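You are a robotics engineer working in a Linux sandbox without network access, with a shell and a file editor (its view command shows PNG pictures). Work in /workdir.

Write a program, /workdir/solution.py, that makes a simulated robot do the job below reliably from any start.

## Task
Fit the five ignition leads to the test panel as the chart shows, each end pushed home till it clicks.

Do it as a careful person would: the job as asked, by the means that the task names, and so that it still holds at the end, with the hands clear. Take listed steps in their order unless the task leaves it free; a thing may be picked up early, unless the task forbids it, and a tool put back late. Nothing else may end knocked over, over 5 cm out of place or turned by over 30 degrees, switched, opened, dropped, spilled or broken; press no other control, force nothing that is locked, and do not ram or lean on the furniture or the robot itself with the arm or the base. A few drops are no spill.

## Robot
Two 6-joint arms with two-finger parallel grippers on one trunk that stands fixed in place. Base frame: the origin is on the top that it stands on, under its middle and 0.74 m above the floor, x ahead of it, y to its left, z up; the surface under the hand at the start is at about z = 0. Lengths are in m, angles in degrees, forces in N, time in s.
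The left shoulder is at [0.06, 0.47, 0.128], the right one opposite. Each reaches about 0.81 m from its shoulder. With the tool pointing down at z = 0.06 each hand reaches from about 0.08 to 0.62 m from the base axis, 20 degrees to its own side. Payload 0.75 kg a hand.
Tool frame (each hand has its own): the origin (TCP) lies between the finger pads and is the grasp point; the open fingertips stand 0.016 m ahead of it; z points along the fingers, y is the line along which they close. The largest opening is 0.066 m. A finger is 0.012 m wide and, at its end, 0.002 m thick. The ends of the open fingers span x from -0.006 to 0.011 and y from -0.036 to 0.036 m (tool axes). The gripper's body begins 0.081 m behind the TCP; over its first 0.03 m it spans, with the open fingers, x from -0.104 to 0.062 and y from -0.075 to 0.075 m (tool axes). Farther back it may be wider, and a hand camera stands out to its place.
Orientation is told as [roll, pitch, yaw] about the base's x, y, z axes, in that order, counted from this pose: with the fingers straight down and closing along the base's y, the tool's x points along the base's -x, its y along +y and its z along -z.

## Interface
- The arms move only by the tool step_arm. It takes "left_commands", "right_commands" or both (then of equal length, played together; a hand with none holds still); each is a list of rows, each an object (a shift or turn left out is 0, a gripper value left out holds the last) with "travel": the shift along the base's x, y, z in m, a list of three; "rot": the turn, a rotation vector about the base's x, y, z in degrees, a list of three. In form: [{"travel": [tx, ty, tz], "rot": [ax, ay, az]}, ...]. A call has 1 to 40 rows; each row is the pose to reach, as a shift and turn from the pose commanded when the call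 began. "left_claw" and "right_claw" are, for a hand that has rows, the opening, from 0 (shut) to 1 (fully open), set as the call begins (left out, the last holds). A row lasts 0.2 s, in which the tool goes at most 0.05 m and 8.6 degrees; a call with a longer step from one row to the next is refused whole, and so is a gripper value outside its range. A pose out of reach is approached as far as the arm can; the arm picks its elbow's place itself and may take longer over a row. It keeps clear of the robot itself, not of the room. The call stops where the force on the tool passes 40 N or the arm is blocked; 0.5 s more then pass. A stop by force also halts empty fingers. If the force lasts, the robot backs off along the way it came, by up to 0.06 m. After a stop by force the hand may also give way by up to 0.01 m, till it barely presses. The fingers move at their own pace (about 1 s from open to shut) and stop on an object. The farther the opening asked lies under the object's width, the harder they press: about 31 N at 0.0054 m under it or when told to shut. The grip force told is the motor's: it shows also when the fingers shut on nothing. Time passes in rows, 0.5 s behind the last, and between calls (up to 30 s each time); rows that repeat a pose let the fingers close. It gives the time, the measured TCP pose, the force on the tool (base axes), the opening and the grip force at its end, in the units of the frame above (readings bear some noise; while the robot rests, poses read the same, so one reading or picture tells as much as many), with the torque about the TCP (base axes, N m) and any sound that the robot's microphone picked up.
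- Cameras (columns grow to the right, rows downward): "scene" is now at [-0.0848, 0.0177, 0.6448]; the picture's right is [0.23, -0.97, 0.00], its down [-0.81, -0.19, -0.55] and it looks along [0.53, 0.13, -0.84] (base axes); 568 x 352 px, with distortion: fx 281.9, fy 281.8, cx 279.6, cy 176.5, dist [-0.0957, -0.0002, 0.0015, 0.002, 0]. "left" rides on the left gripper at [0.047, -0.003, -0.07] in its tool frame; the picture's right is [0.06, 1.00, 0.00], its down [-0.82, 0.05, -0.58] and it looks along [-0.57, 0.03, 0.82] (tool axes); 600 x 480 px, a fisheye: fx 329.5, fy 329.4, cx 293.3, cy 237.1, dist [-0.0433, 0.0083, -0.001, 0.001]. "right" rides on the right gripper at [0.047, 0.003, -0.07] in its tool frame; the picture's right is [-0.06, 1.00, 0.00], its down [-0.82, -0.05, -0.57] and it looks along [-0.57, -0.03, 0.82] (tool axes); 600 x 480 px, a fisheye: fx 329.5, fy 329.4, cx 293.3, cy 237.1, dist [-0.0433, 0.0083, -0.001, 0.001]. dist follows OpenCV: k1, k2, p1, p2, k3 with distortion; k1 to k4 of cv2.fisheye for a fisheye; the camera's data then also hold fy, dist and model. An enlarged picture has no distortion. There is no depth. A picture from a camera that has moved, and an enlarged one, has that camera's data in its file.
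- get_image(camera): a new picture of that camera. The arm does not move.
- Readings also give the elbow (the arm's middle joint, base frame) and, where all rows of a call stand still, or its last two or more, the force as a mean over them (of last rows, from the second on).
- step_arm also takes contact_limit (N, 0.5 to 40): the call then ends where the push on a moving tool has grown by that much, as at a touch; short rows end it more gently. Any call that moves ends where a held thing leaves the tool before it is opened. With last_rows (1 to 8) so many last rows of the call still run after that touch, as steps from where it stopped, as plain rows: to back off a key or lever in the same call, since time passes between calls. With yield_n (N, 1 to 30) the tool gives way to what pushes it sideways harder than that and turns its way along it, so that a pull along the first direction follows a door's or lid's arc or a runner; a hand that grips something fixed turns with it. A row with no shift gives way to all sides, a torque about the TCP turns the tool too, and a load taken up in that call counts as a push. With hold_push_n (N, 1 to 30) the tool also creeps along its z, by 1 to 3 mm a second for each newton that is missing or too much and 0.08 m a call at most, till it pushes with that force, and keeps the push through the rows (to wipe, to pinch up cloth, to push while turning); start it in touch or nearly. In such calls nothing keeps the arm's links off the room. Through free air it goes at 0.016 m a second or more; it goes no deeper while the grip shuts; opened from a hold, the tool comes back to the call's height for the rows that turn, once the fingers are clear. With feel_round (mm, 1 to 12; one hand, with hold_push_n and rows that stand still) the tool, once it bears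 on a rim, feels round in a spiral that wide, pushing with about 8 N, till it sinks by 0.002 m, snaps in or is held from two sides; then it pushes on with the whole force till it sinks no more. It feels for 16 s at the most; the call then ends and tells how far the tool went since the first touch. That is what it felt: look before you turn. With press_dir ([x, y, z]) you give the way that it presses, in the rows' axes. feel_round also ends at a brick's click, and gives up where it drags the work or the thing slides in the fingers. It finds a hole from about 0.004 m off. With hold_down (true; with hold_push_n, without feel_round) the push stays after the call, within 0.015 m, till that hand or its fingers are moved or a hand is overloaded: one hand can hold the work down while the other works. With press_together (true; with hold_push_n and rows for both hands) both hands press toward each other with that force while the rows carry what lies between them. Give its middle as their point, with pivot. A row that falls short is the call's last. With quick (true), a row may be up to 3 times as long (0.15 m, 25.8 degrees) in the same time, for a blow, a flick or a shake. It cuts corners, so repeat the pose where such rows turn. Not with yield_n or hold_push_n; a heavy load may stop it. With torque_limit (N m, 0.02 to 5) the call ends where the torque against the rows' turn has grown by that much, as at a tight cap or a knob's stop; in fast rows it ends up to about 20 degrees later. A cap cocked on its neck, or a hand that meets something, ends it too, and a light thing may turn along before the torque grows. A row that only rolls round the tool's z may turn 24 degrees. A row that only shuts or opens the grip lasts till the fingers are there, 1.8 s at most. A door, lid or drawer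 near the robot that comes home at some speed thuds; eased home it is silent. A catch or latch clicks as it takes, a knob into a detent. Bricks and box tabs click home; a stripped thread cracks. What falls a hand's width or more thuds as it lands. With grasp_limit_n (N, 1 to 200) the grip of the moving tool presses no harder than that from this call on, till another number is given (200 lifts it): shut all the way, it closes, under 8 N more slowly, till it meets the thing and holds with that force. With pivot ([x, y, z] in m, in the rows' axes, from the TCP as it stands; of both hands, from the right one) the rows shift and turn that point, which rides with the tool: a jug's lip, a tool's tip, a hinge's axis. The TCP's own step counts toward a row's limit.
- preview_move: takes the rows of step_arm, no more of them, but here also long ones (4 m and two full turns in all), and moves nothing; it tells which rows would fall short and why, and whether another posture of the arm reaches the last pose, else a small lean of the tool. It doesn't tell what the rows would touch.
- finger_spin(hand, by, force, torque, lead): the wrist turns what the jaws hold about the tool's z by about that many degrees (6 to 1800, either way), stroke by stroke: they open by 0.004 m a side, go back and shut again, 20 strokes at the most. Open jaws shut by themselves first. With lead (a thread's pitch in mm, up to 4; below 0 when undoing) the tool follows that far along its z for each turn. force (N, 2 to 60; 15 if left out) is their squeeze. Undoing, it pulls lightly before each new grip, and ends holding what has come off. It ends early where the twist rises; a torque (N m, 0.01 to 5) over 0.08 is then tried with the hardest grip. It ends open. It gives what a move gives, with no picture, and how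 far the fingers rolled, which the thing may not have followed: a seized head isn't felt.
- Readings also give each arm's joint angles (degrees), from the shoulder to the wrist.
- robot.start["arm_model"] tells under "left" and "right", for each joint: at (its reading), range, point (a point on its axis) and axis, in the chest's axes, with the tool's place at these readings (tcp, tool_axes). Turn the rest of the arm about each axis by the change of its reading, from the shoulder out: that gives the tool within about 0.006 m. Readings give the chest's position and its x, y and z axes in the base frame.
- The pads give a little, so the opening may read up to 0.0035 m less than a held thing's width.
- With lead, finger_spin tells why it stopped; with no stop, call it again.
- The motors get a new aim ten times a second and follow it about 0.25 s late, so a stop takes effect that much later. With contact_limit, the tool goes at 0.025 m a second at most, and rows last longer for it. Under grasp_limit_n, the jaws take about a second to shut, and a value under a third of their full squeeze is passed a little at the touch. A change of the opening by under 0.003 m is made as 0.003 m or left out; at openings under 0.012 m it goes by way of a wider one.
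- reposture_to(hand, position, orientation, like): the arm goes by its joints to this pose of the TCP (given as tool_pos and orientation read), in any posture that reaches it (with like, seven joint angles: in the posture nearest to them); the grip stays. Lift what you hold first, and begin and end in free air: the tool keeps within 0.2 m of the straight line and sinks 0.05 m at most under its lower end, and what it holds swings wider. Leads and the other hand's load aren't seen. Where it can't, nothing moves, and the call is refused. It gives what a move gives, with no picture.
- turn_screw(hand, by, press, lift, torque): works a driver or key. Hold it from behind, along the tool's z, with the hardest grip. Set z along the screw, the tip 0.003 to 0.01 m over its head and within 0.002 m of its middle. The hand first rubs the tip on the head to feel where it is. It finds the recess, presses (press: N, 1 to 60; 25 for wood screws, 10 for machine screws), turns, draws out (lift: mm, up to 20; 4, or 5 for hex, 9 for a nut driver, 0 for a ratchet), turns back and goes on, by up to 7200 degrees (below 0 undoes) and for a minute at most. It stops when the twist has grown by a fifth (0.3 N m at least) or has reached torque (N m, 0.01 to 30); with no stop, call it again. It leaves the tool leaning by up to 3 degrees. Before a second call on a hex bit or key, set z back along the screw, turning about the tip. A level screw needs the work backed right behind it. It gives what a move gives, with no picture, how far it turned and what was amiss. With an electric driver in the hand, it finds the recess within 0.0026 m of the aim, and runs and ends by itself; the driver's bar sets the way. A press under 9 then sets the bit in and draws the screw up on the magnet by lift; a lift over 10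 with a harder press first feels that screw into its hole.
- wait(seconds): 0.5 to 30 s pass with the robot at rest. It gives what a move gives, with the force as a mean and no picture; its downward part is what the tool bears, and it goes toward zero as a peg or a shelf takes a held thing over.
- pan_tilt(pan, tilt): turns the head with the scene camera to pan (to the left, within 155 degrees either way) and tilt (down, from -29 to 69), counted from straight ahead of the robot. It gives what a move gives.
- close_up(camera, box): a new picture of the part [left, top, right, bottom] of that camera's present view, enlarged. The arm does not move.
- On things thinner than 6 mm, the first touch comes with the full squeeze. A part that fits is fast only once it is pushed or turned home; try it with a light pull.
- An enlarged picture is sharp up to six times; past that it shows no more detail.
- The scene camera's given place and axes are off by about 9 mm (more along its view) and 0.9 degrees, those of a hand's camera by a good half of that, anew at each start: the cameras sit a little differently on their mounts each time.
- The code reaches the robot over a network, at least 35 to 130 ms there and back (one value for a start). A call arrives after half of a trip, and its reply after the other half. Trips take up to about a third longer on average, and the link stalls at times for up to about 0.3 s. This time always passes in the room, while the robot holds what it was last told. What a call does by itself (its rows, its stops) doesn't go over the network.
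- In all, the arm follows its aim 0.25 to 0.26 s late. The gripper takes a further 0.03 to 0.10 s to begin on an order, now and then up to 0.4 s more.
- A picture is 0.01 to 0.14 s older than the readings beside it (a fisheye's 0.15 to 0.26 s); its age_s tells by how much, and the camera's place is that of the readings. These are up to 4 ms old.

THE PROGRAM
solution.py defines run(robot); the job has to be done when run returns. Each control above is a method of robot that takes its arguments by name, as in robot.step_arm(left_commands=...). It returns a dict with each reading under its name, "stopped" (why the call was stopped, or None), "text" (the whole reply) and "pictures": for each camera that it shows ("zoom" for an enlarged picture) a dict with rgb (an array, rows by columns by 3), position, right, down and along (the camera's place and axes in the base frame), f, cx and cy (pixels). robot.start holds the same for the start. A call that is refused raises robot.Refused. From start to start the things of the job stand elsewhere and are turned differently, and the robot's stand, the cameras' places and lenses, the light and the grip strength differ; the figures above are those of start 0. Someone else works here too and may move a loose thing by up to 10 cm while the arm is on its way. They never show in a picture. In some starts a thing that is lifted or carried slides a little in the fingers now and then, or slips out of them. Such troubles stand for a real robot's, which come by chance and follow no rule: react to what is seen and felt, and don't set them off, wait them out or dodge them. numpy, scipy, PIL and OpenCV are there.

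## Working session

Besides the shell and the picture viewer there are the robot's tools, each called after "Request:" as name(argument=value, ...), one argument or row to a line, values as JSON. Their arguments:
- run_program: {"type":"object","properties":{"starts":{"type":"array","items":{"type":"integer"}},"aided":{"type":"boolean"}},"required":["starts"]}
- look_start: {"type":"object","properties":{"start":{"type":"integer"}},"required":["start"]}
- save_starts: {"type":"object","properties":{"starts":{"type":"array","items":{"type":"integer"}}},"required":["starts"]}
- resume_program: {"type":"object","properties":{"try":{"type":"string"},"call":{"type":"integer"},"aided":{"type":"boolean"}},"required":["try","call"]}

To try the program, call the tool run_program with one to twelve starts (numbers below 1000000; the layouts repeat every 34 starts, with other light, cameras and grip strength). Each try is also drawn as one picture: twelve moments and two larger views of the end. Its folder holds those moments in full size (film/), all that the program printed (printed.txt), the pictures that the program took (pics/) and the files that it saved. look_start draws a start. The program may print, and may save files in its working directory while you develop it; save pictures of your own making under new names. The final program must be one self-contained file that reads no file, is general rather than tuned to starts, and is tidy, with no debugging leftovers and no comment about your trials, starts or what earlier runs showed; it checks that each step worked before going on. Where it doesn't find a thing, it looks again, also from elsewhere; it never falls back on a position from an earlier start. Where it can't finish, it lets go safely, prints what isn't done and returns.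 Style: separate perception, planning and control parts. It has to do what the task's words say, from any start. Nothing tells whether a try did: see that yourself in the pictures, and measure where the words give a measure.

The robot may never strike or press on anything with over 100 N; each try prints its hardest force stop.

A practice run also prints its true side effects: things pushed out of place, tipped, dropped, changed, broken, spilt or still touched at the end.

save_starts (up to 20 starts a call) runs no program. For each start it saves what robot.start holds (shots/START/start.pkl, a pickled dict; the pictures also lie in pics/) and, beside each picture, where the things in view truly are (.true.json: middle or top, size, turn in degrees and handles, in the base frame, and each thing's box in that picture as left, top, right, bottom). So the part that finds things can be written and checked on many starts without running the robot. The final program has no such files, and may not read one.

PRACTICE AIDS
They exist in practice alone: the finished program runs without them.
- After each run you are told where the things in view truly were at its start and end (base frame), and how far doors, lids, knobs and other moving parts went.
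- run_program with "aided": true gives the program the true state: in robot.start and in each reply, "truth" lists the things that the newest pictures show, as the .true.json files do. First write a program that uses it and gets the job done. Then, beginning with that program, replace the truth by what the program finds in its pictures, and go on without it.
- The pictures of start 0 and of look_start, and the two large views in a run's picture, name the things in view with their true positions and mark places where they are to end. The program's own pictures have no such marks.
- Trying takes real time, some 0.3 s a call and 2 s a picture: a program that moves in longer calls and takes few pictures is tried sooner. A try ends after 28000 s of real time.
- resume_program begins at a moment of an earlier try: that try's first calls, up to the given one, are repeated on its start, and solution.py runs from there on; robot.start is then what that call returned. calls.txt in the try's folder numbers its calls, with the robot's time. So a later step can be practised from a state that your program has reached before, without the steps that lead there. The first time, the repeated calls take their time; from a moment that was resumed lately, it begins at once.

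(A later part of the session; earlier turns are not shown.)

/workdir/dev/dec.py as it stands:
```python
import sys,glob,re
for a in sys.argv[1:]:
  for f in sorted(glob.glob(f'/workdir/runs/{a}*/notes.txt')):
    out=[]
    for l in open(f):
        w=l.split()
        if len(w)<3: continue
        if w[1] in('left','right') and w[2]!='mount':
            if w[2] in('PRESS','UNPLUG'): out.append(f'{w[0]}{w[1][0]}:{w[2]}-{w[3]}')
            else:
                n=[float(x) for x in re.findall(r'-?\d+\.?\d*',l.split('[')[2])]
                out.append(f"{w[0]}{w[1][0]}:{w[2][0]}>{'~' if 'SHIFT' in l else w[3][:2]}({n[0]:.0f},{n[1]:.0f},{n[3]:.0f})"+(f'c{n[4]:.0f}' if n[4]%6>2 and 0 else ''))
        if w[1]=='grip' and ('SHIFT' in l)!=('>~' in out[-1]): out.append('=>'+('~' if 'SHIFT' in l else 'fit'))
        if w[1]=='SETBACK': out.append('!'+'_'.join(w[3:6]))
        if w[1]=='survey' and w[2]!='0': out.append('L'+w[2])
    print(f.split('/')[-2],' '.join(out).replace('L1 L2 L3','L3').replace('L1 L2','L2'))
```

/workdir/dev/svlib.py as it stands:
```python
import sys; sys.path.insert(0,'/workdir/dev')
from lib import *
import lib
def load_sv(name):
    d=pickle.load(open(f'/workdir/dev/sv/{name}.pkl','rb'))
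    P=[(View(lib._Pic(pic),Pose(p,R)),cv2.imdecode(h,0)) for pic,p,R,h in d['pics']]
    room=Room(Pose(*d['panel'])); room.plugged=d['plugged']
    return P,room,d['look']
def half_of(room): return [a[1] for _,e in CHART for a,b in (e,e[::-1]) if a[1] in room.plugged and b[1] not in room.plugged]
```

```bash
cd /workdir && cat src/h_look.py
```

```text
# ======================================================================================
# Looking: taking the pictures that perception works on
# ======================================================================================


def zoom_box(view, points, margin):
    pixels = view.project(np.reshape(points, (-1, 3)))
    low = np.clip(pixels.min(0) - margin, 0, view.size - 40)
    high = np.clip(pixels.max(0) + margin, low + 40, view.size)
    return [int(value) for value in (*low, *high)]


@dataclass
class Survey:
    """The plugs on the bench."""
    free: dict          # the free end for each socket that holds a half-fitted lead
    leads: list         # the leads that lie there with both ends
    single: list        # the plugs whose other end is not known
    margins: dict       # by how much each free end is likelier than any other plug
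    complete: bool      # whether as many plugs are seen as are left

    def doubtful(self, socket):
        return self.margins[socket] < (2.5 if self.complete else 5)

    def sure(self, socket):
        return self.margins[socket] > (6 if self.complete else 14)


class Lookout:
    """Finds the panel, calibrates the arms on it, and keeps track of the leads."""

    FINGER_BOX, HELD_BOX, BENCH_BOX = [170, 100, 430, 360], [170, 80, 430, 340], [60, 0, 540, 330]
    WIDEST_ZOOM = 480
    HALF_BENCH = np.array([(0, 0, 0), (0.66, 0, 0), (0.66, 0.64, 0), (0.16, 0.58, 0)])
    # For calibration: sideways from the panel's middle, distance, yaw and roll.
    VIEWPOINTS = [(0.02, 0.2, -10, 0), (0.06, 0.2, 0, 10), (0, 0.16, -30, 0), (0.03, 0.15, 0, 30), (0.07, 0.15, 10, 0)]
    # For a second look at the bench: the hand's place, from the panel's middle toward its own side.
    STATIONS = [(-0.13, 0.1), (-0.16, 0.3), (-0.16, 0.0)]

    def __init__(self, robot, arms):
        self.robot, self.arms = robot, arms
        self.room = self.scene = self.bench = None
        self.traced = []        # the leads that were last seen lying with both ends
        self.untouched = []     # the plugs as they lay before the half-fitted lead was begun

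    def scene_picture(self, points, margin=0):
        reply = self.robot.close_up(camera="scene", box=zoom_box(self.scene, points, margin))
        return View(reply["pictures"]["zoom"], self.scene.pose)

    def hand_picture(self, arm, box, tool):
        """The sharpest picture of a box, with the camera placed for this pose of the tool, and the fingers' mask."""
        if box[2] - box[0] > self.WIDEST_ZOOM:
            view = View(self.robot.get_image(camera=arm.hand)["pictures"][arm.hand], tool @ arm.mount)
        else:
            view = View(self.robot.close_up(camera=arm.hand, box=box)["pictures"]["zoom"], tool @ arm.mount)
        return view, finger_mask(view, tool, arm.opening)

    def clear_view(self, but=None):
        for arm in self.arms.values():
            if arm is not but:
                arm.park(self.room)

    # ---- the panel

    def find_panel(self):
        """Place the panel by its sockets, and the scene camera by the panel."""
        for pan, tilt in ((0, 60), (5, 56), (-5, 63), (0, 52)):
            self.robot.pan_tilt(pan=pan, tilt=tilt)
            self.scene = View(self.robot.get_image(camera="scene")["pictures"]["scene"])
            guess = guess_panel(self.scene)
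            view = self.scene_picture(guess.apply(list(SOCKETS.values())), 10)
            seen = sight_sockets(view, blank(view), guess, list(SOCKETS), 30 * MM, (0.03, 0.02))
            if seen is not None and len(seen.names) >= 7:
                place = view.pose @ seen.camera.inverse()
                panel = Pose(place.apply(SOCKETS["middle"]) * [1, 1, 0], turn(rotvec(place.R) * Z_AXIS))
                self.scene, self.room = self.scene.at(panel @ seen.camera), Room(panel)
                note("panel", panel.p * 1000, yaw_of(panel.R[:, 0]), len(seen.names))  # DEV
                return self.room
        raise Setback("the test panel is not to be seen")

    def sight(self, arm, view, hidden, slack, doubt, least):
        """Improve the arm's calibration by the open sockets in one of its pictures; False if too few are seen."""
        names = [name for name in SOCKETS if name not in self.room.plugged]
        fill_hulls(hidden, view, [plug_hull(plug) for plug in self.room.fitted_plugs()])
        seen = sight_sockets(view, hidden, self.room.panel, names, slack, doubt)
        if seen is None or len(seen.names) < least:
            note("  no sighting", seen and seen.names)  # DEV
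            return False
        centre, before = seen.points.mean(0), arm.pose  # DEV
        arm.calibration.add(arm.angles, arm.mount, seen)
        note("  sighted", seen.names if len(seen.names) < 4 else len(seen.names), (arm.pose.apply(before.local(self.room.panel.apply(centre))) - self.room.panel.apply(centre)) * 1000)  # DEV
        return True

    def viewpoint(self, arm, aside, distance, yaw, roll):
        """A pose from which the hand's camera sees that part of the panel above the fingertips, or None."""
        panel = self.room.panel
        for lean in range(roll, 50, 10):
            R = panel.R @ tool_axes(arm.side * yaw, 35, -arm.side * lean)
            sight = R @ turn(-0.26 * Y_AXIS) @ Z_AXIS
            pose = Pose(panel.apply([0, 0.04 + arm.side * aside, 0.075]) - distance * sight - R @ arm.mount.p, R)
            if arm.model.posture(pose.moved(0.015 * Z_AXIS)) is not None:
                return pose
        return None

    def locate_hand_camera(self, arm):
        """Find the camera's place on the hand from the fingers, against one background or another."""
        for shift in ((0, 0, 0), (0.04, -0.1 * arm.side, -0.06), (-0.03, -0.16 * arm.side, -0.1)):
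            if any(shift):
                arm.go(arm.parking.moved(shift))
            view, _ = self.hand_picture(arm, self.FINGER_BOX, ORIGIN)
            mount = locate_camera_on_hand(view, arm.mount, arm.opening)
            note(arm.hand, "mount", mount and arm.mount.to(mount)[:3] * 1000)  # DEV
            if mount is not None:
                return mount
        raise Setback(f"the {arm.hand} camera does not see its fingers")

    def calibrate(self, arm):
        """Learn where the arm truly is by looking at the sockets from several sides."""
        arm.mount = self.locate_hand_camera(arm)
        arm.calibration = Calibration(arm.nominal, self.room.panel)
        places = self.room.panel.apply(list(SOCKETS.values()))
        count = 0
        for number, viewpoint in enumerate(self.VIEWPOINTS * 2):
            pose = self.viewpoint(arm, *viewpoint)
            if pose is None or number >= len(self.VIEWPOINTS) and count >= 4:
                continue
            arm.travel(self.room, pose, 0.0, opening=FULL_OPENING)
            slack, doubt, least = (14 * MM, (0.006, 0.03), 3) if count else (55 * MM, (0.02, 0.07), 7)
            lens = arm.lens.at(arm.pose @ arm.mount)
            near = places[np.abs(lens.project(places) - lens.centre)[:, 0] < 230]
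            box = zoom_box(lens, near, (slack + 8 * MM) * lens.pixels_per_metre(near.mean(0)))
            count += self.sight(arm, *self.hand_picture(arm, box, arm.pose), slack, doubt, least)
        arm.park(self.room)
        if count < 2:
            raise Setback(f"the {arm.hand} camera does not find the sockets")

    def plug_gaps(self, kinds):
        """For those of these sockets that are seen to hold their kind of plug, how far it stands out."""
        self.clear_view()
        view = self.scene_picture(self.room.panel.apply(list(SOCKETS.values()) + [(-0.07, 0, 0.05)]), 10)
        finder = PlugFinder(view, blank(view))
        seen = sight_sockets(view, blank(view), self.room.panel, list(SOCKETS), 3 * MM, (0.001, 0.002))
        gaps = {}
        for socket, kind in kinds.items():
            score, gap = finder.standing_out(self.room.seated(kind, socket))
            open_hole = seen is not None and socket in seen.names
            if score < 0.4 or gap > 2.5 * MM: note("    gap", socket, round(score, 2), round(gap * 1000), open_hole)  # DEV
            if score > (0.45 if open_hole else 0.25 if socket in self.room.plugged else 0.33):
                gaps[socket] = gap
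        return gaps

    # ---- the leads

    def bench_pictures(self, arm, look):
        """The bench from the head; from the second look on, also from one of the hand's stations."""
        self.clear_view()
        solids = self.room.solids() + [solid for other in self.arms.values() for solid in other.solids()]
        views = [self.scene_picture(self.HALF_BENCH * [1, side, 1]) for side in (1, -1)]
        pictures = [(view, fill_hulls(blank(view), view, solids)) for view in views]
        x, y = self.STATIONS[(look - 1) % len(self.STATIONS)]
        pose = look and plan_station(self.room, arm.model, self.room.panel.apply([x, 0.04 + y * arm.side, 0.22]))
        if pose:
            arm.travel(self.room, pose, 0.2, opening=FULL_OPENING)
            view, hidden = self.hand_picture(arm, self.BENCH_BOX, arm.pose)
            hidden[hidden.any(1).argmax() - 5:] = 1
            pictures.insert(0, (view, fill_hulls(hidden, view, self.room.solids()[1:])))
        return pictures

    def loose_plugs(self):
        """The plugs on the bench, of each kind no more than are left to fit."""
        left = [kind for socket, kind in PLUG_FOR.items() if socket not in self.room.plugged]
        seen = [plug for plug in self.bench.plugs() if self.room.on_bench(plug.tip)]
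        return [plug for kind in SHAPES for plug in [plug for plug in seen if plug.kind == kind][:left.count(kind)]]

    def raised_ends(self, sockets):
        return {socket: self.bench.shadow(self.room.seated(PLUG_FOR[socket], socket)) for socket in sockets}

    def survey(self, arm, half_fitted, look):
        """Find the plugs on the bench, and follow the cables from the sockets of the half-fitted leads."""
        self.bench = BenchMap(self.bench_pictures(arm, look))
        plugs, raised = self.loose_plugs(), self.raised_ends(half_fitted)
        if not raised:
            self.untouched = plugs + (self.untouched if look else [])
        options = [self.remembered(lead) if lead.ends[1] in plugs else self.dragged(lead)
                   for lead in self.bench.leads(plugs, list(raised.values()))]
        gain, leads = best_pairing(options)
        self.traced = [lead for lead in leads
                       if lead.ends[1] in plugs and (lead.cost < UNTRACED or lead.ends[1].kind == "grey")]
        hanging = {socket: lead for socket, end in raised.items() for lead in leads if lead.ends[1] is end}
        margins = {socket: gain - best_pairing([other for other in options if other is not hanging.get(socket)])[0]
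                   for socket in raised}
        free = {socket: lead.ends[0] for socket, lead in hanging.items()}
        placed = {*free.values(), *(end for lead in self.traced for end in lead.ends)}
        note("survey", look, len(plugs), "plugs", [round(lead.cost) for lead in leads], np.round(list(margins.values()), 1))  # DEV
        return Survey(free, self.traced, [plug for plug in plugs if plug not in placed],
                      margins, len(plugs) + len(self.room.plugged) == len(SOCKETS))

    def remembered(self, lead):
        """A lead whose ends have not moved is still the one that was traced before."""
        for old in self.traced:
            if all(any(same_place(end, other) for other in old.ends) for end in lead.ends) and old.cost < lead.cost:
                return replace(old, ends=lead.ends)
        return lead

    def dragged(self, lead):
        """The free end of a half-fitted lead has been dragged along, so a plug that has not moved is hardly it."""
        unmoved = any(same_place(lead.ends[0], plug) for plug in self.untouched)
        return replace(lead, cost=lead.cost + (20 if unmoved else -5))

    def undermost(self, leads):
        """Those of the leads that another one lies on."""
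        found = []
        for lead, other in itertools.combinations(leads, 2):
            evidence = 0.0
            for first, second in itertools.product(lead.parts, other.parts):
                for i, j, sine in crossings(first, second):
                    view = self.scene_picture(np.r_[first[i], 0] + grid((X_AXIS, 0.07, 0.07), (Y_AXIS, 0.07, 0.07)))
                    ratio = roughness(view, first, i) / roughness(view, second, j)
                    evidence += ramp(sine, 0.15, 0.7) * np.clip(np.log(ratio), -1, 1)
                    note("    cross", round(sine, 2), round(np.log(ratio), 1))  # DEV
            if evidence: note("  crossing", self.room.panel.local(lead.ends[0].tip)[:2] * 1000, self.room.panel.local(other.ends[0].tip)[:2] * 1000, round(evidence, 1))  # DEV
            if abs(evidence) > 0.2:
                found.append(lead if evidence > 0 else other)
        return found

    def runs_to_bench(self, arm, sockets):
        """Whether the cables from both of these sockets end in lying plugs that have no mate on the bench."""
        single, raised = self.survey(arm, [], 0).single, list(self.raised_ends(sockets).values())
        _, leads = best_pairing([lead for lead in self.bench.leads(single, raised) if lead.ends[1] in raised])
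        return len(leads) == 2 and min(lead.cost for lead in leads) < UNTRACED - 10

    def lying_plug(self, arm, guess, slack):
        """The plug under the hovering hand, and the finder that tells what lies round it."""
        box = zoom_box(arm.lens.at(arm.pose @ arm.mount), guess.middle, 150)
        finder = PlugFinder(*self.hand_picture(arm, box, arm.pose))
        plug = finder.lying(guess, slack)
        if plug is None or any(norm(plug.middle - fitted.middle) < 14 * MM for fitted in self.room.fitted_plugs()):
            raise Setback("the plug is no longer where it was seen")
        note("  lying", (plug.middle - guess.middle) * 1000, round(wrap(yaw_of(plug.axis) - yaw_of(guess.axis))), plug.middle * 1000)  # DEV
        finder.hidden |= Silhouette(finder.view, plug, finder.hidden).mask
        return plug, finder

    def measure_hold(self, arm, at_socket=False):
        """See how the plug sits in the fingers, if need be from higher up; before a socket, also where that is."""
        if arm.opening < 2 * arm.held.shape.radius - 4 * MM:
            raise Setback("the fingers do not hold the plug by its body")
        for lift in (0, 20 * MM, 20 * MM):
            if lift:
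                arm.go(arm.pose.moved(lift * Z_AXIS))
            view, hidden = self.hand_picture(arm, self.HELD_BOX, ORIGIN)
            held = PlugFinder(view, hidden).held(arm.held)
            if held is not None:
                break
        else:
            raise Setback("the plug is not seen between the fingers")
        note("  held", arm.opening, (held.tip - arm.held.tip) * 1000, np.degrees(np.cross(arm.held.axis, held.axis)))  # DEV
        arm.held = held
        if at_socket:
            hidden |= Silhouette(view, held, hidden).mask
            self.sight(arm, view.at(arm.pose @ arm.mount), hidden, 4 * MM, (0.002, 0.01), 1)
```

```bash
cd /workdir && cat src/d_leads.py
```

```text
# ======================================================================================
# Perception: plugs and cables
# ======================================================================================

# The materials of the cable and of the nose for each kind of plug.
CABLE_OF = {"boot": "warm", "orange": "warm", "grey": "grey"}
NOSE_OF = {"boot": "nose", "orange": "brass", "grey": "brass"}
UNTRACED = 28.0     # the cost of a cable that cannot be followed from end to end


def bench_colour(pixels):
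    """The commonest colour among the lighter of these pixels."""
    pixels = pixels.reshape(-1, 3)[::7]
    light = pixels.sum(1)
    return np.median(pixels[light > 0.55 * np.percentile(light, 80)], 0)


def materials(rgb, bench):
    """Soft masks of what the leads are made of, by colour relative to the bench."""
    r, g, b = np.moveaxis(np.log((rgb + 4) / (bench + 4)).astype(np.float32), -1, 0)
    red, yellow, light = r - g, g - b, (r + g + b) / 3
    warm, paint = ramp(red + yellow, 0.3, 0.7), ramp(-red, 0.17, 0.25)
    red = red + 0.2 * warm * ramp(rgb[..., 0], 230, 250)     # bright light clips the red of orange things
    return {"warm": warm,
            "orange": warm * ramp(red, 0.22, 0.4),
            "any": ramp(red + yellow, 0.6, 0.9) + ramp(-red - yellow, 0.17, 0.25),
            "brass": ramp(yellow, 0.18, 0.36) * ramp(yellow - 2 * red, -0.08, 0.08),
            "boot": ramp(-light, 0.55, 0.9) * (1 - warm) * (1 - paint),
            "nose": ramp(-light, 0.35, 0.65) * (1 - warm) * (1 - paint),
            "grey": ramp(-red - yellow, 0.11, 0.23) * (1 - paint) * ramp(light, -0.9, -0.65)}


def fill_hulls(mask, view, solids):
    """Paint the picture of each solid, given by its corners, into the mask."""
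    for corners in solids:
        pixels = np.clip(view.project(np.reshape(corners, (-1, 3))), -8000, 8000)
        cv2.fillConvexPoly(mask, cv2.convexHull(np.round(pixels * 16).astype(np.int32)), 1, shift=4)
    return mask


def blank(view):
    return np.zeros(view.size[::-1], np.uint8)


def plug_hull(plug, extra=0.0):
    ball = BALL * (plug.shape.radius + extra)
    return np.r_[plug.at(plug.shape.nose) + ball, plug.rear + ball]


def finger_mask(view, tool, opening):
    corners = np.stack([finger_corners(opening, z) for z in (16 * MM, -32 * MM)], 1)
    return fill_hulls(blank(view), view, tool.apply(corners))


class Silhouette:
    """Points on the outline of a plug in one picture, with their outward normals there."""

    def __init__(self, view, plug, hidden):
        depths, radii = plug.shape.profile.T
        eye = view.pose.p - plug.tip
        eye_depth = -eye @ plug.axis
        toward = eye + eye_depth * plug.axis
        distance = norm(toward)
        toward = toward / distance

        def surface(depth, radius, angle):
            depth, radius, angle = (a[:, None] for a in np.broadcast_arrays(depth, radius, angle))
            return plug.at(depth) + radius * (np.cos(angle) * toward + np.sin(angle) * np.cross(plug.axis, toward))

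        circle = np.linspace(-np.pi, np.pi, 40, endpoint=False)
        rings = [surface(depth, radius, circle) for depth, radius in zip(depths, radii)]
        self.mask = fill_hulls(blank(view), view, zip(rings, rings[1:]))
        points, tangents, places = [], [], []
        for k in range(len(depths) - 2):
            points.append(rings[k])
            tangents.append(unit(np.cross(plug.axis, rings[k] - plug.at(depths[k]))))
            places.append(np.full(len(circle), depths[k]))
            length = depths[k + 1] - depths[k]
            slope = (radii[k + 1] - radii[k]) / max(length, 1e-9)
            graze = (radii[k] - slope * (depths[k] - eye_depth)) / distance
            if length > 1.5 * MM and abs(graze) < 1:
                along = np.arange(0.5 * MM, length, MM)
                for angle in (np.arccos(graze), -np.arccos(graze)):
                    line = surface(depths[k] + along, radii[k] + slope * along, angle)
                    points.append(line)
                    tangents.append(np.tile(unit(line[-1] - line[0]), (len(line), 1)))
                    places.append(depths[k] + along)
        points, places = np.concatenate(points), np.concatenate(places)
        pixels, normals = normals_of(view, points, np.concatenate(tangents))
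        ahead, behind = sample(self.mask.astype(np.float32), [pixels + 1.8 * normals, pixels - 1.8 * normals])
        normals[ahead > behind] *= -1
        keep = (np.minimum(ahead, behind) < 0.15) & (np.maximum(ahead, behind) > 0.85) & view.shows(pixels, 4)
        keep &= ~sample(hidden, [pixels, pixels + 4 * normals]).any(0)
        self.points, self.normals, self.on_nose = points[keep], normals[keep], places[keep] < plug.shape.nose
        self.pivot = plug.middle

    def moved(self, shift, spin):
        return (self.points - self.pivot) @ turn(spin).T + self.pivot + shift


class PlugFinder:
    """Fits the outline of a plug to one picture, of which the hidden part tells nothing."""

    BLUR = 1.5 * MM

    def __init__(self, view, hidden):
        self.view, self.hidden = view, hidden
        self.image = blur(view.rgb, 0.6)
        self.masks = materials(self.image, bench_colour(self.image[hidden == 0]))

    def search(self, plug, shifts, spins, bias=0.0, nose_weight=1.0):
        """For each spin the shift at which the outline best encloses the plug's colour: (score, plug), best first."""
        gap = 1.2 * MM * self.view.pixels_per_metre(plug.middle)
        layers = blur(np.dstack([self.masks[plug.kind], self.masks[NOSE_OF[plug.kind]], 1 - self.hidden]), gap / 2)
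        colours = blur(self.image, gap / 2)
        found = []
        for spin in spins:
            turned = plug.moved(0.0, spin)
            outline = Silhouette(self.view, turned, blank(self.view))
            if len(outline.points) < 30:
                continue
            pixels = self.view.project(outline.points[None] + shifts[:, None])
            sides = pixels - gap * outline.normals, pixels + gap * outline.normals
            inner, outer = (sample(layers, side) for side in sides)
            step = np.abs(sample(colours, sides[0]) - sample(colours, sides[1])).max(2)
            contrast = np.where(outline.on_nose, (inner - outer)[..., 1], (inner - outer)[..., 0])
            lengthwise = unit(np.diff(self.view.project([turned.tip, turned.rear]), axis=0)[0])
            weights = (1 + 2 * np.abs(outline.normals @ lengthwise)) * inner[..., 2] * outer[..., 2]
            weights[:, outline.on_nose] *= nose_weight
            scores = np.sum(weights * (0.7 * contrast + 0.3 * ramp(step, 5, 35)), 1) / (weights.sum(1) + 40)
            scores -= bias * np.linalg.norm(shifts, axis=1)
            found.append((scores.max(), turned.moved(shifts[scores.argmax()], np.zeros(3))))
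        return sorted(found, key=lambda pair: -pair[0]) or [(0.0, plug)]

    def refine(self, plug, doubts):
        """The share of the outline that fits the edges, and the fitted plug; doubts(plug) adds what else is known."""
        scale = self.view.pixels_per_metre(plug.middle) * MM
        share = 0.0
        for reach in (1.2, 0.8, 0.5, 0.3):
            reach = max(round(2 * reach * scale) / 2, 2)
            outline = Silhouette(self.view, plug, self.hidden)
            if len(outline.points) < 30:
                return 0.0, plug
            edges, strength = nearest_edges(self.image, self.view.project(outline.points), outline.normals, reach)

            def misses(x):
                return np.sum((self.view.project(outline.moved(x[:3], x[3:])) - edges) * outline.normals, 1)

            x = solve(lambda x: np.r_[robust(misses(x), reach / 4) * np.minimum(strength / 15, 1),
                                      doubts(plug.moved(x[:3], x[3:])), x[3:] @ plug.axis * 100], np.zeros(6))
            share = np.sum((np.abs(misses(x)) < 0.8) & (strength > 5)) / max(len(edges), 60)
            plug = plug.moved(x[:3], x[3:])
        return share, plug

    def best(self, plugs, doubts, unlikely=lambda plug: 0.0):
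        """Of these rough places the one that fits best once it is refined, or None if none fits well."""
        rated = []
        for share, plug in (self.refine(plug, doubts) for plug in plugs):
            score = self.search(plug, np.zeros((1, 3)), np.zeros((1, 3)))[0][0]
            rated.append((score + share - unlikely(plug), score, share, plug))
        _, score, share, plug = max(rated, key=lambda entry: entry[0])
        note('    rating', round(score, 2), round(share, 2))  # DEV
        return plug if score > 0.15 and share > 0.6 else None

    def lying(self, guess, slack):
        """The plug near the guess, on the bench or on top of something, or None."""
        across, sight = unit(np.cross(Z_AXIS, guess.axis)), unit(guess.middle - self.view.pose.p)
        wide = grid((guess.axis, slack, 2 * MM), (across, slack, 2 * MM))

        def start(spin, raised=0.0, tilt=0.0):
            rough = guess.moved(-raised * sight, spin * Z_AXIS + tilt * across)
            rough = self.search(rough, wide, grid((Z_AXIS, 0.3, 0.1)), bias=0.1 / slack)[0][1]
            sideways = np.cross(Z_AXIS, rough.axis)
            fine = grid((rough.axis, 2 * MM, MM), (sideways, MM, MM), (sight, 12 * MM, 3 * MM))
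            return self.search(rough, fine, grid((Z_AXIS, 0.05, 0.05), (sideways, 0.15, 0.15)))[0][1]

        likely = [(0, 0), (np.pi, 0), (0, 18 * MM), (0, 36 * MM)]
        tilted = [(0, 8 * MM, tilt) for tilt in (0.25, -0.25, 0.5, -0.5)]
        turned = [(spin, 0) for spin in np.radians([36, -36, 72, -72, 108, -108, 144, -144])]
        for starts, slope in ((likely, 0.08), (tilted, 0.3), (turned, 0.08)):
            plug = self.best([start(*values) for values in starts], lambda plug: [plug.axis[2] / slope])
            if plug is not None:
                return plug
        return None

    def held(self, guess):
        """The plug between the fingers, or None; the view and the plugs are in the tool frame."""
        shifts = grid((X_AXIS, 12 * MM, MM), (Z_AXIS, 9 * MM, 1.5 * MM))
        found = self.search(guess, shifts, grid((Y_AXIS, 0.42, 0.07)), bias=4)
        return self.best([guess] + [plug for _, plug in found[:3]],
                         lambda plug: [plug.middle[1] / (0.3 * MM), plug.axis[1] / 0.01],
                         lambda plug: norm(plug.axis - guess.axis) + 10 * norm(plug.middle - guess.middle))

    def standing_out(self, seated):
        """How much the picture looks like a plug in this socket, and by how much that stands short of home."""
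        gaps = np.arange(-2 * MM, seated.shape.nose - 3 * MM, MM)
        spins = grid((Z_AXIS, 0.05, 0.05))
        score, plug = self.search(seated, -gaps[:, None] * seated.axis, spins, bias=6, nose_weight=0)[0]
        return score, (seated.middle - plug.middle) @ seated.axis

    def clutter(self, points):
        """How much of a cable or plug is seen at these points."""
        taken = cv2.erode(self.masks["any"] * (1 - self.hidden), np.ones((7, 7), np.uint8))
        return sample(taken, self.view.project(points))


@dataclass(frozen=True, eq=False)
class Front:
    """The heads of the courses that a cable may take, and which heads of the front before they continue."""
    places: np.ndarray
    yaws: np.ndarray
    costs: np.ndarray
    before: "Front" = None
    parents: np.ndarray = None

    def course(self, index):
        return (self.before.course(self.parents[index]) if self.before else []) + [self.places[index]]


class BenchMap:
    """The bench from above at the height of the plugs, with a soft mask for each material."""

    LEVEL, CELL, STEP, BLUR = 7 * MM, MM, 5 * MM, 4.5 * MM
    LOW, HIGH = np.array([-0.06, -0.62]), np.array([0.68, 0.68])

    def __init__(self, pictures):
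        """Each picture is a view with the mask of what hides the bench in it; the first to show a spot counts."""
        xs, ys = (np.arange(low, high, self.CELL) for low, high in zip(self.LOW, self.HIGH))
        row = ys[:, None] * Y_AXIS + self.LEVEL * Z_AXIS
        self.views = [view for view, _ in pictures]
        self.seen = np.zeros((len(xs), len(ys)), bool)
        self.masks = {name: np.zeros(self.seen.shape, np.float32) for name in materials(np.ones(3), np.ones(3))}
        for view, hidden in pictures:
            pixels = np.array([view.project(row + x * X_AXIS).astype(np.float32) for x in xs])
            ahead = np.array([view.pose.local(row + x * X_AXIS)[:, 2] > 0.05 for x in xs])
            fresh = ahead & view.shows(pixels) & ~self.seen & (sample(hidden, pixels) == 0)
            if fresh.sum() < 1000:
                continue
            rgb = sample(blur(view.rgb, 0.6), pixels)[fresh]
            for name, mask in materials(rgb, bench_colour(rgb)).items():
                self.masks[name][fresh] = mask
            self.seen |= fresh
        self.masks["unseen"] = 1 - self.seen.astype(np.float32)
        taken = sum(self.masks[name] for name in ("orange", "boot", "grey")) > 0.6
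        taken = cv2.morphologyEx(taken.astype(np.uint8), cv2.MORPH_OPEN, np.ones((3, 3), np.uint8))
        self.masks["room"] = cv2.distanceTransform(1 - taken, cv2.DIST_L2, 3) * self.CELL

    def cells(self, points):
        return ((np.asarray(points)[..., :2] - self.LOW) / self.CELL)[..., ::-1]

    def at(self, name, points):
        """A mask's values under an array of points."""
        cells = self.cells(points)
        count = cells.size // 2
        rows = np.resize(cells, (count // 1024 + 1, 1024, 2))
        return sample(self.masks[name], rows).ravel()[:count].reshape(cells.shape[:-1])

    def clutter(self, points):
        """How much of a cable or plug lies at these points."""
        return ramp(-self.at("room", points), -MM, 0)

    def shadow(self, plug):
        """Where a plug that is up in a socket appears on the map."""
        views = [view for view in self.views if view.shows(view.project(plug.at(plug.shape.length + 15 * MM)))]
        view = (views or self.views[-1:])[0]
        tip, rear = view.on_level(view.project([plug.tip, plug.rear]), self.LEVEL)
        return Plug(plug.kind, rear + unit(tip - rear) * plug.shape.length, unit(tip - rear))

    def plug_scores(self, kind, middles, yaws):
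        """How much a plug of this kind at each middle and yaw looks like what the map shows."""
        s = SHAPES[kind]
        along = np.c_[np.cos(yaws), np.sin(yaws)]
        across = along[:, ::-1] * [-1, 1]

        def share(name, first, last, *sides):
            back = np.linspace(first, last, 4) - (s.nose + s.shoulder) / 2
            offsets = np.stack([side * across - d * along for d in back for side in sides], 1)
            return self.at(name, middles[:, None, None] + offsets[None]).mean(-1)

        nose_name, wide = NOSE_OF[kind], s.radius + 5 * MM
        body = share(kind, s.nose + 4 * MM, s.shoulder - 2 * MM, -5 * MM, 0, 5 * MM)
        nose = share(nose_name, 2 * MM, s.nose - 5 * MM, 0)
        tail = np.minimum(share(kind, s.shoulder, s.length - 2 * MM, 0),
                          share(CABLE_OF[kind], s.length + 3 * MM, s.length + 12 * MM, 0) + 0.3)
        flanks = share(kind, s.nose + 2 * MM, s.shoulder - 2 * MM, -wide, wide)
        waist = share(kind, s.shoulder + 7 * MM, s.length + 8 * MM, -8 * MM, 8 * MM)
        beyond = (share(nose_name, -9 * MM, -4 * MM, 0) + share(kind, 0, 6 * MM, -wide + 3 * MM, wide - 3 * MM)) / 2
        return body * (0.25 + 0.4 * nose + 0.35 * tail) - 0.25 * flanks - 0.2 * waist - 0.3 * beyond

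    def plugs(self):
        """Whatever looks like a lying plug, the plainest first."""
        found = []
        for kind in SHAPES:
            thick = cv2.erode((self.masks[kind] > 0.4).astype(np.uint8), np.ones((7, 7), np.uint8))
            middles = np.argwhere(thick[::2, ::2]) * 2 * self.CELL + self.LOW
            coarse = np.radians(np.arange(0, 360, 10))
            if not len(middles):
                continue
            middles = middles[::len(middles) // 4000 + 1]
            scores = np.hstack([self.plug_scores(kind, middles, [yaw]) for yaw in coarse])
            while scores.max() > 0.45:
                i, j = np.unravel_index(scores.argmax(), scores.shape)
                near = middles[i] + grid((X_AXIS[:2], 2 * MM, MM), (Y_AXIS[:2], 2 * MM, MM))
                yaws = coarse[j] + np.radians(np.arange(-10, 11, 2))
                fine = self.plug_scores(kind, near, yaws)
                weights = np.exp((fine - fine.max()) / 0.02)
                middle = np.r_[weights.sum(1) @ near / weights.sum(), SHAPES[kind].radius]
                axis = heading(np.degrees(weights.sum(0) @ yaws / weights.sum()))
                plug = Plug(kind, middle + axis * (SHAPES[kind].nose + SHAPES[kind].shoulder) / 2, axis)
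                if fine.max() > 0.55:
                    found.append((fine.max(), plug))
                offset = middles - middle[:2]
                scores[(np.abs(offset @ axis[:2]) < 30 * MM) & (np.abs(offset @ [-axis[1], axis[0]]) < 10 * MM)] = 0
        return [plug for _, plug in sorted(found, key=lambda pair: -pair[0])]

    def follow(self, plug, length):
        """Likely courses of the cable that leaves a plug, as the front that they have reached after each step."""
        step, bends = self.STEP, np.radians([0, -7, 7, -15, 15, -27, 27])
        fronts = [Front(plug.rear[None, :2], np.radians([yaw_of(-plug.axis)]), np.zeros(1))]
        while len(fronts) * step < length:
            front = fronts[-1]
            parents = np.repeat(np.arange(len(front.yaws)), len(bends))
            bend = np.tile(bends, len(front.yaws))
            yaws = front.yaws[parents] + bend
            along = np.c_[np.cos(yaws), np.sin(yaws)]
            places = front.places[parents] + step * along
            side = 1.5 * MM * along[:, ::-1] * [-1, 1]
            probes = np.stack([places + side, places - side, places - along * step / 2])
            cover = sum(self.at(name, probes) for name in ("boot", "grey", "orange", "unseen"))
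            support = np.maximum(self.at(CABLE_OF[plug.kind], probes), 0.75 * np.minimum(cover, 1))
            costs = front.costs[parents] + (1 - support.mean(0)) + 1.5 * bend ** 2
            order = np.argsort(costs)
            keys = np.c_[np.round(places / (2.5 * MM)), np.round(yaws / 0.2)][order] @ [1e7, 1e3, 1]
            keep = order[np.sort(np.unique(keys, return_index=True)[1])[:700]]
            keep = keep[costs[keep] < costs[keep[0]] + 9]
            fronts.append(Front(places[keep], yaws[keep], costs[keep], front, parents[keep]))
        return fronts

    def link(self, first, second, spare):
        """The cheapest way to join two traces into one cable that looks longer by some steps: cost and course."""
        half = round(CABLE_LENGTH / 2 / self.STEP)
        front, best = first[half], (UNTRACED, np.zeros((0, 2)))
        for steps in range(half - 12, half + 8 + 2 * spare):
            other = second[steps]
            gaps = cdist(front.places, other.places)
            m, n = np.nonzero(gaps < 10 * MM)
            total = (front.costs[m] + other.costs[n] + (gaps[m, n] / (4 * MM)) ** 2
                     + 6 * (1 + np.cos(other.yaws[n] - front.yaws[m])) + ((steps - half - spare) / (5 + spare)) ** 2)
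            if len(total) and total.min() < best[0]:
                k = total.argmin()
                best = total[k], np.array(front.course(m[k]) + other.course(n[k])[-2::-1])
        return best

    def leads(self, plugs, raised):
        """Every pair of plugs that could be the ends of one lead. The raised ones are up in their sockets.

        The cables keep their bend, so the plugs of a lying lead tend to be close together.
        """
        ends = plugs + raised
        traces = [self.follow(end, CABLE_LENGTH / 2 + 0.11) for end in ends]
        leads = []
        for (a, first), (b, second) in itertools.combinations(zip(ends, traces), 2):
            matching = {a.kind, b.kind} in ({"boot", "orange"}, {"grey"})
            span = norm(a.rear - b.rear)
            if matching and a in plugs and span < CABLE_LENGTH + 0.06:
                cost, course = self.link(first, second, 6 * (b in raised))
                leads.append(Lead((a, b), cost + 4 * ramp(span, 0.06, 0.15) * (b in plugs), course))
        return leads


@dataclass(frozen=True, eq=False)
class Lead:
    """Two plugs, what speaks against a cable between them, and its course on the map as far as that is known."""
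    ends: tuple
    cost: float
    course: np.ndarray

    @property
    def parts(self):
        """The middle lines of its plugs' bodies and of its cable."""
        return [np.linspace(end.at(end.shape.nose), end.rear, 9)[:, :2] for end in self.ends] + [self.course]

    @property
    def twisted(self):
        """Whether the two halves of its cable lie across each other, which keeps its plugs together."""
        half = len(self.course) // 2
        return cdist(self.course[:half - 8], self.course[half + 8:]).min(initial=1) < 6 * MM


def crossings(first, second):
    """Where two lines of points cross: the index on each, and the sine of the angle between them."""

    def sides(points, others):
        return np.einsum("ik,ijk->ij", np.diff(points, axis=0)[:, ::-1] * [1, -1], others - points[:-1, None]) > 0

    def way(points, index):
        return unit(np.diff(stretch_of(points, index)[[0, -1]], axis=0)[0])

    if not len(first) or not len(second):
        return []
    pairs = np.argwhere(np.diff(sides(first, second)) & np.diff(sides(second, first)).T)
    return [(i, j, abs(np.linalg.det([way(first, i), way(second, j)]))) for i, j in pairs]


def stretch_of(points, index):
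    return points[max(index - 3, 0):index + 5]


def roughness(view, points, index):
    """The sharpest step in brightness on the smoothest way along a line; an edge across it shows what lies on top."""
    stretch = stretch_of(points, index)
    middle = np.polyval(np.polyfit(np.linspace(-1, 1, len(stretch)), stretch, 2),
                        np.linspace(-0.85, 0.85, 8 * len(stretch))[:, None])
    across = unit(np.gradient(middle, axis=0))[:, ::-1] * [1, -1]
    ways = np.insert(middle + np.linspace(-2.5, 2.5, 11)[:, None, None] * MM * across, 2, BenchMap.LEVEL, axis=2)
    profiles = sample(log_value(view), view.project(ways))
    return np.abs(profiles[:, 3:] - profiles[:, :-3]).max(1).min() + 0.01


def same_place(a, b):
    return a.kind == b.kind and norm(a.tip - b.tip) + norm(a.rear - b.rear) < 14 * MM


def best_pairing(leads):
    """The leads without a common end that explain the plugs best, and how well."""
    if not leads:
        return 0.0, []
    end = leads[0].ends[0]
    options = [best_pairing([lead for lead in leads if end not in lead.ends])]
    for lead in leads:
        if end in lead.ends:
            gain, rest = best_pairing([other for other in leads if not set(other.ends) & set(lead.ends)])
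            options.append((gain + UNTRACED + 3 - lead.cost, [lead] + rest))
    return max(options, key=lambda option: option[0])
```

```bash
cd /workdir && grep -n "survey\|crossing\|Sockets" runs/034_start156/notes.txt | head -40; python dev/dec.py 034_start188 034_start154; cat dev/svp.py; cat dev/dump.py
```

```text
14:[31] survey 0 10 plugs [2, 2, 2, 3, 3] []
17:[33]   crossing [ 64.9 456. ] [119.7 336.5] 2.0
40:[61] survey 0 9 plugs [2, 2, 3, -2, 3] [33.1]
59:[86] survey 0 8 plugs [2, 2, 3, 3] []
62:[88]   crossing [ 64.9 455.9] [119.7 336.6] 2.0
82:[115] survey 0 7 plugs [2, 1, 3, 3] [30.]
104:[151] survey 0 6 plugs [2, 3, 2] []
125:[177] survey 0 5 plugs [2, 3, -2] [32.7]
145:[203] survey 0 4 plugs [2, 3] []
148:[205]   crossing [ 64.9 455.8] [119.7 336.6] 2.0
170:[233] survey 0 3 plugs [29, -3] [1.6]
171:[237] survey 1 3 plugs [6, -1] [20.1]
191:[263] survey 0 2 plugs [5] []
203:[281] survey 0 1 plugs [] []
204:[285] survey 1 1 plugs [] []
205:[290] survey 2 1 plugs [] []
206:[295] survey 3 1 plugs [] []
215:[311] survey 0 1 plugs [] []
216:[315] survey 1 1 plugs [] []
217:[320] survey 2 1 plugs [] []
218:[325] survey 3 1 plugs [] []
227:[341] survey 0 1 plugs [] []
228:[345] survey 1 1 plugs [] []
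229:[350] survey 2 1 plugs [] []
230:[355] survey 3 1 plugs [] []
239:[371] survey 0 1 plugs [] []
240:[375] survey 1 1 plugs [] []
241:[380] survey 2 1 plugs [] []
242:[385] survey 3 1 plugs [] []
251:[401] survey 0 1 plugs [] []
252:[405] survey 1 1 plugs [] []
253:[410] survey 2 2 plugs [] []
254:[415] survey 3 1 plugs [] []
263:[431] survey 0 1 plugs [] []
264:[435] survey 1 1 plugs [] []
265:[440] survey 2 1 plugs [] []
266:[445] survey 3 1 plugs [] []
275:[461] survey 0 1 plugs [] []
276:[465] survey 1 1 plugs [] []
277:[470] survey 2 2 plugs [] []
034_start188 [33]l:b>2(-8,203,21) [65]l:o>bl(-5,262,22) [95]r:o>gr(-20,-261,-16) [121]r:b>4(-67,-254,-54) [153]r:g>~(101,-188,4) [169]r:g>co(32,-188,5) [194]r:g>mi(-66,-244,-49) [221]l:b>1(172,421,17) L3 [262]l:UNPLUG-1 [290]l:o>~(15,338,1) [308]l:b>1(-7,232,-46) [336]l:o>wh(22,240,-12) [367]l:o>~(-115,361,81) [385]l:b>3(-124,415,84) [412]l:UNPLUG-3 [436]l:o>~(-39,152,-48) !plug_is_no [446]l:o>~(-25,173,-25) !fingers_have_not [463]l:o>~(-22,187,-15) [480]l:b>3(-48,375,47) [512]l:UNPLUG-3 [537]l:o>~(-76,180,-59) [557]l:b>3(-2,338,-64) [588]l:o>ye(-125,250,97)
034_start154 [33]l:b>2(-8,203,22) [61]l:o>bl(-9,263,24) [90]r:o>gr(-20,-261,-16) [115]r:b>4(-67,-254,-54) [148]r:g>~(100,-188,5) [164]r:g>co(37,-179,6) [189]r:g>mi(-56,-247,-46) [217]l:b>1(172,420,18) L3 [259]l:UNPLUG-1 [285]l:o>~(16,329,-11) [303]l:b>1(7,239,-41) L3 [347]l:UNPLUG-1 [375]l:b>1(67,576,42) L3 [417]l:UNPLUG-1 [445]l:b>1(-35,394,29) L3 [486]l:UNPLUG-1 [514]l:b>1(42,510,26) L3 [556]l:o>wh(-90,366,83) [586]l:o>~(-43,273,50) [607]l:b>3(-107,404,76) [643]l:o>ye(-85,261,72) =>~ !fingers_have_not [663]l:o>ye(-75,257,72) [709]r:PRESS-yellow [723]l:PRESS-yellow
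import sys; sys.path.insert(0,'/workdir/dev')
from lib import *
# svp.py cols run:callL,callR ... : the last scene survey picture (left or right half) at or before these calls
ims=[];lab=[]
for spec in sys.argv[2:]:
    run,sel=spec.split(':'); log=load(run)
    halves=[i for i in range(1,len(log)-1) if all(log[j][0]=='close_up' and log[j][1]['camera']=='scene' and log[j][1]['box'][3]-log[j][1]['box'][1]>200 for j in(i,i+1)) and log[i][1]['box'][0]<90 and log[i+1][1]['box'][2]>480]
    for part in sel.split(','):
        k=part.endswith('r'); i=max(h for h in halves if h<=int(part.rstrip('r')))+k
        im=view_of(log[i][2]).rgb[:,:,::-1]
        ims.append(cv2.resize(im[30:300,0:400] if k else im[30:300,160:560],None,fx=1.25,fy=1.25,interpolation=cv2.INTER_CUBIC)); lab.append(f'{run[9:]}:{i}')
montage(ims,int(sys.argv[1]),'/workdir/view/m1.png',1.0,lab)
import sys; sys.path.insert(0,'/workdir/dev')
from lib import *
import lib
lib.note=lib.print=lambda *a:None
# replays runs and saves every survey's pictures, for work on the survey without the robot
os.makedirs('/workdir/dev/sv',exist_ok=True)
_bp=Lookout.bench_pictures; _ly=PlugFinder.lying
for run in sys.argv[1:]:
    R=Replay(run); job=Job(R)
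    def bp(self,arm,look):
        P=_bp(self,arm,look)
        pickle.dump(dict(pics=[({k:v for k,v in dict(v.picture).items() if k!='rgb'},v.pose.p,v.pose.R,cv2.imencode('.png',h)[1]) for v,h in P],panel=(self.room.panel.p,self.room.panel.R),plugged=dict(self.room.plugged),look=look),open(f'/workdir/dev/sv/{run}_{R.i:03d}.pkl','wb'))
        return P
    Lookout.bench_pictures=bp
    H=[]
    def ly(self,guess,slack):
        p=_ly(self,guess,slack); v=self.view
        H.append(dict(call=R.i,pic={k:x for k,x in dict(v.picture).items() if k!='rgb'},pose=(v.pose.p,v.pose.R),hidden=cv2.imencode('.png',self.hidden)[1],guess=(guess.kind,guess.tip,guess.axis),slack=slack,plug=p and (p.kind,p.tip,p.axis)))
        pickle.dump(H,open(f'/workdir/dev/sv/hover_{run}.pkl','wb'))
        return p
    PlugFinder.lying=ly
    try: job.prepare(); job.work()
    except (Done,Setback) as e: print(e)
    print(run,R.i,len(R.log))
```

```bash
cd /workdir && python dev/svp.py 3 034_start156:205,233,237,263,281,311 && (timeout 560 python dev/dump.py 034_start156 > /tmp/d156.txt 2>&1; cat /tmp/d156.txt; ls dev/sv | grep 034_start156 | head -20)
```

```text
034_start156 811 812
034_start156_031.pkl
034_start156_061.pkl
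034_start156_086.pkl
034_start156_115.pkl
034_start156_151.pkl
034_start156_177.pkl
034_start156_203.pkl
034_start156_233.pkl
034_start156_237.pkl
034_start156_263.pkl
034_start156_281.pkl
034_start156_285.pkl
034_start156_290.pkl
034_start156_295.pkl
034_start156_311.pkl
034_start156_315.pkl
034_start156_320.pkl
034_start156_325.pkl
034_start156_341.pkl
034_start156_345.pkl
```

View /workdir/view/m1.png

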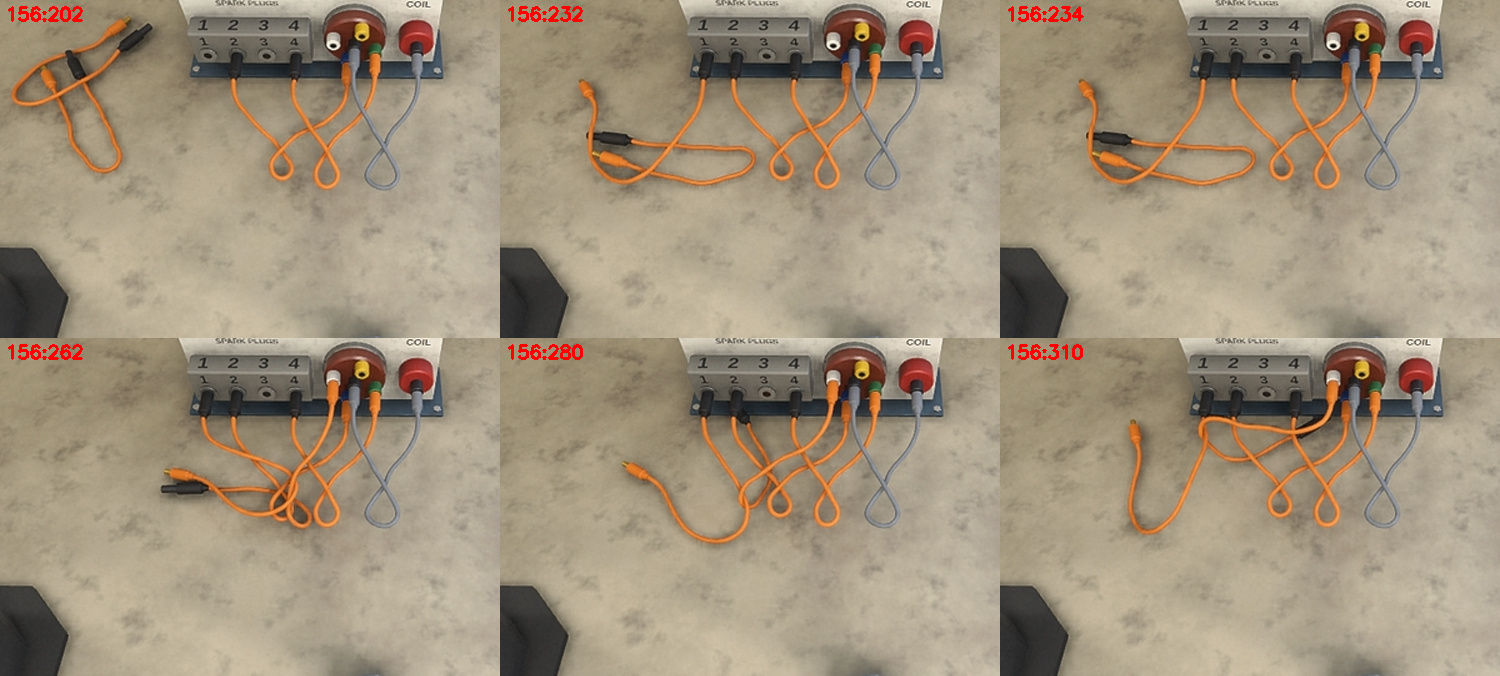

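```bash
cd /workdir/dev && cat tw.py mk.py; python tw.py 034_start156_233 034_start156_237 034_start156_263; python mk.py 034_start156_233 034_start156_237; sed -n 168,192p ../runs/034_start156/notes.txt
```

```text
from svlib import *
lib.note=lambda *a:None
class R: start=pickle.load(open('/workdir/shots/0/start.pkl','rb'))
for n in sys.argv[1:]:
    P,room,look=load_sv(n)
    job=Job(R); L=job.lookout; job.room=L.room=room
    L.bench_pictures=lambda arm,look:P
    s=L.survey(None,[],0)
    print(n,look,[(l.ends[0].kind[0],bool(l.twisted),round(norm(l.ends[0].rear-l.ends[1].rear)*1000),round(l.cost)) for l in s.leads],len(s.single), L.bench.masks['orange'].dtype, PlugFinder(*P[0]).masks['orange'].dtype)
from svlib import *
lib.note=lambda *a:None
class R: start=pickle.load(open('/workdir/shots/0/start.pkl','rb'))
ims=[]
for n in sys.argv[1:]:
    P,room,look=load_sv(n)
    job=Job(R); L=job.lookout; job.room=L.room=room
    L.bench_pictures=lambda arm,look:P
    s=L.survey(None,[],0); B=L.bench
    m=np.dstack([B.masks['grey'],B.masks['boot']*0.6,B.masks['orange']])+0.15*B.masks['unseen'][...,None]
    m=(np.clip(m,0,1)*255).astype(np.uint8)
    for l,c in zip(s.leads,[(255,255,255),(0,255,255),(255,255,0),(0,255,0),(255,0,255)]): dots(m,B.cells(l.course),c,0.6)
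    im=np.ascontiguousarray(m[::-1,::-1][150:680,250:650]); cv2.putText(im,n,(5,20),0,0.6,(255,255,255),1); ims.append(im)
v=P[0][0].rgb[:,:,::-1]; ims.append(cv2.resize(v,(int(v.shape[1]*530/v.shape[0]),530)))
cv2.imwrite('/workdir/view/m1.png',np.hstack(ims))
034_start156_233 0 [] 3 float32 float32
034_start156_237 1 [('b', True, 68, 6)] 1 float32 float32
034_start156_263 0 [('b', True, 26, 5)] 0 float32 float32
[229]    off [ 0.9  0.2 -4.4]
[231]     gap white 0.07 0 True
[233] survey 0 3 plugs [29, -3] [1.6]
[237] survey 1 3 plugs [6, -1] [20.1]
[237] left orange white [-130.7  371.5    7.5] 76  0.0
[239]     rating 0.81 0.96
[239]   lying [ -3.3 -14.    9.8] -2 [284.5 350.4  17.3]
[241]     rating 0.79 0.95
[241]   lying [-0.4 -0.3  0.3] 0 [284.2 350.1  17.6]
[241]   grip 26 0 0.031 [5. 5.] 0.0 0.0 
[243]   down [-1.3  1.3 -0.1] [ 0.8 -1.1  2. ]
[244]   shut 0.0137
[247]     rating 0.64 0.92
[247]   held 0.0137 [ 0.3  0.1 -0.9] [-0.1 -0.5 -0.3]
[250]     rating 0.59 0.9
[250]   held 0.0137 [ 0.5  0.2 -0.5] [-0.2  0.4 -0.3]
[250]   sighted ['white'] [ 0.4 -0.3  0.1]
[250]   fit white 0 0.0 0 0
[252]    set [-4.   1.6 -1.2] [ 0.1 -0. ] [-4.4  6.7  0.3] 
[253]    wiggle 4 [4.6 0.3 0.2] [ 0.1 -0.1] [-6.9  5.  -0.6] 
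[254]    push 10 [ 9.1  0.3 -0.1] [-0.3 -0.1] [-15.2   8.6  -1.3] 
[255]    push 10 [13.5  0.4  0.1] [-0.4  0.1] [-16.9   9.3   0.3] snap
[259]    off [ 0.8 -1.  -2.2]
[263] survey 0 2 plugs [5] []
[263] left orange yellow [-90.5 273.8   7.5] 75 SHIFT 10.4
```

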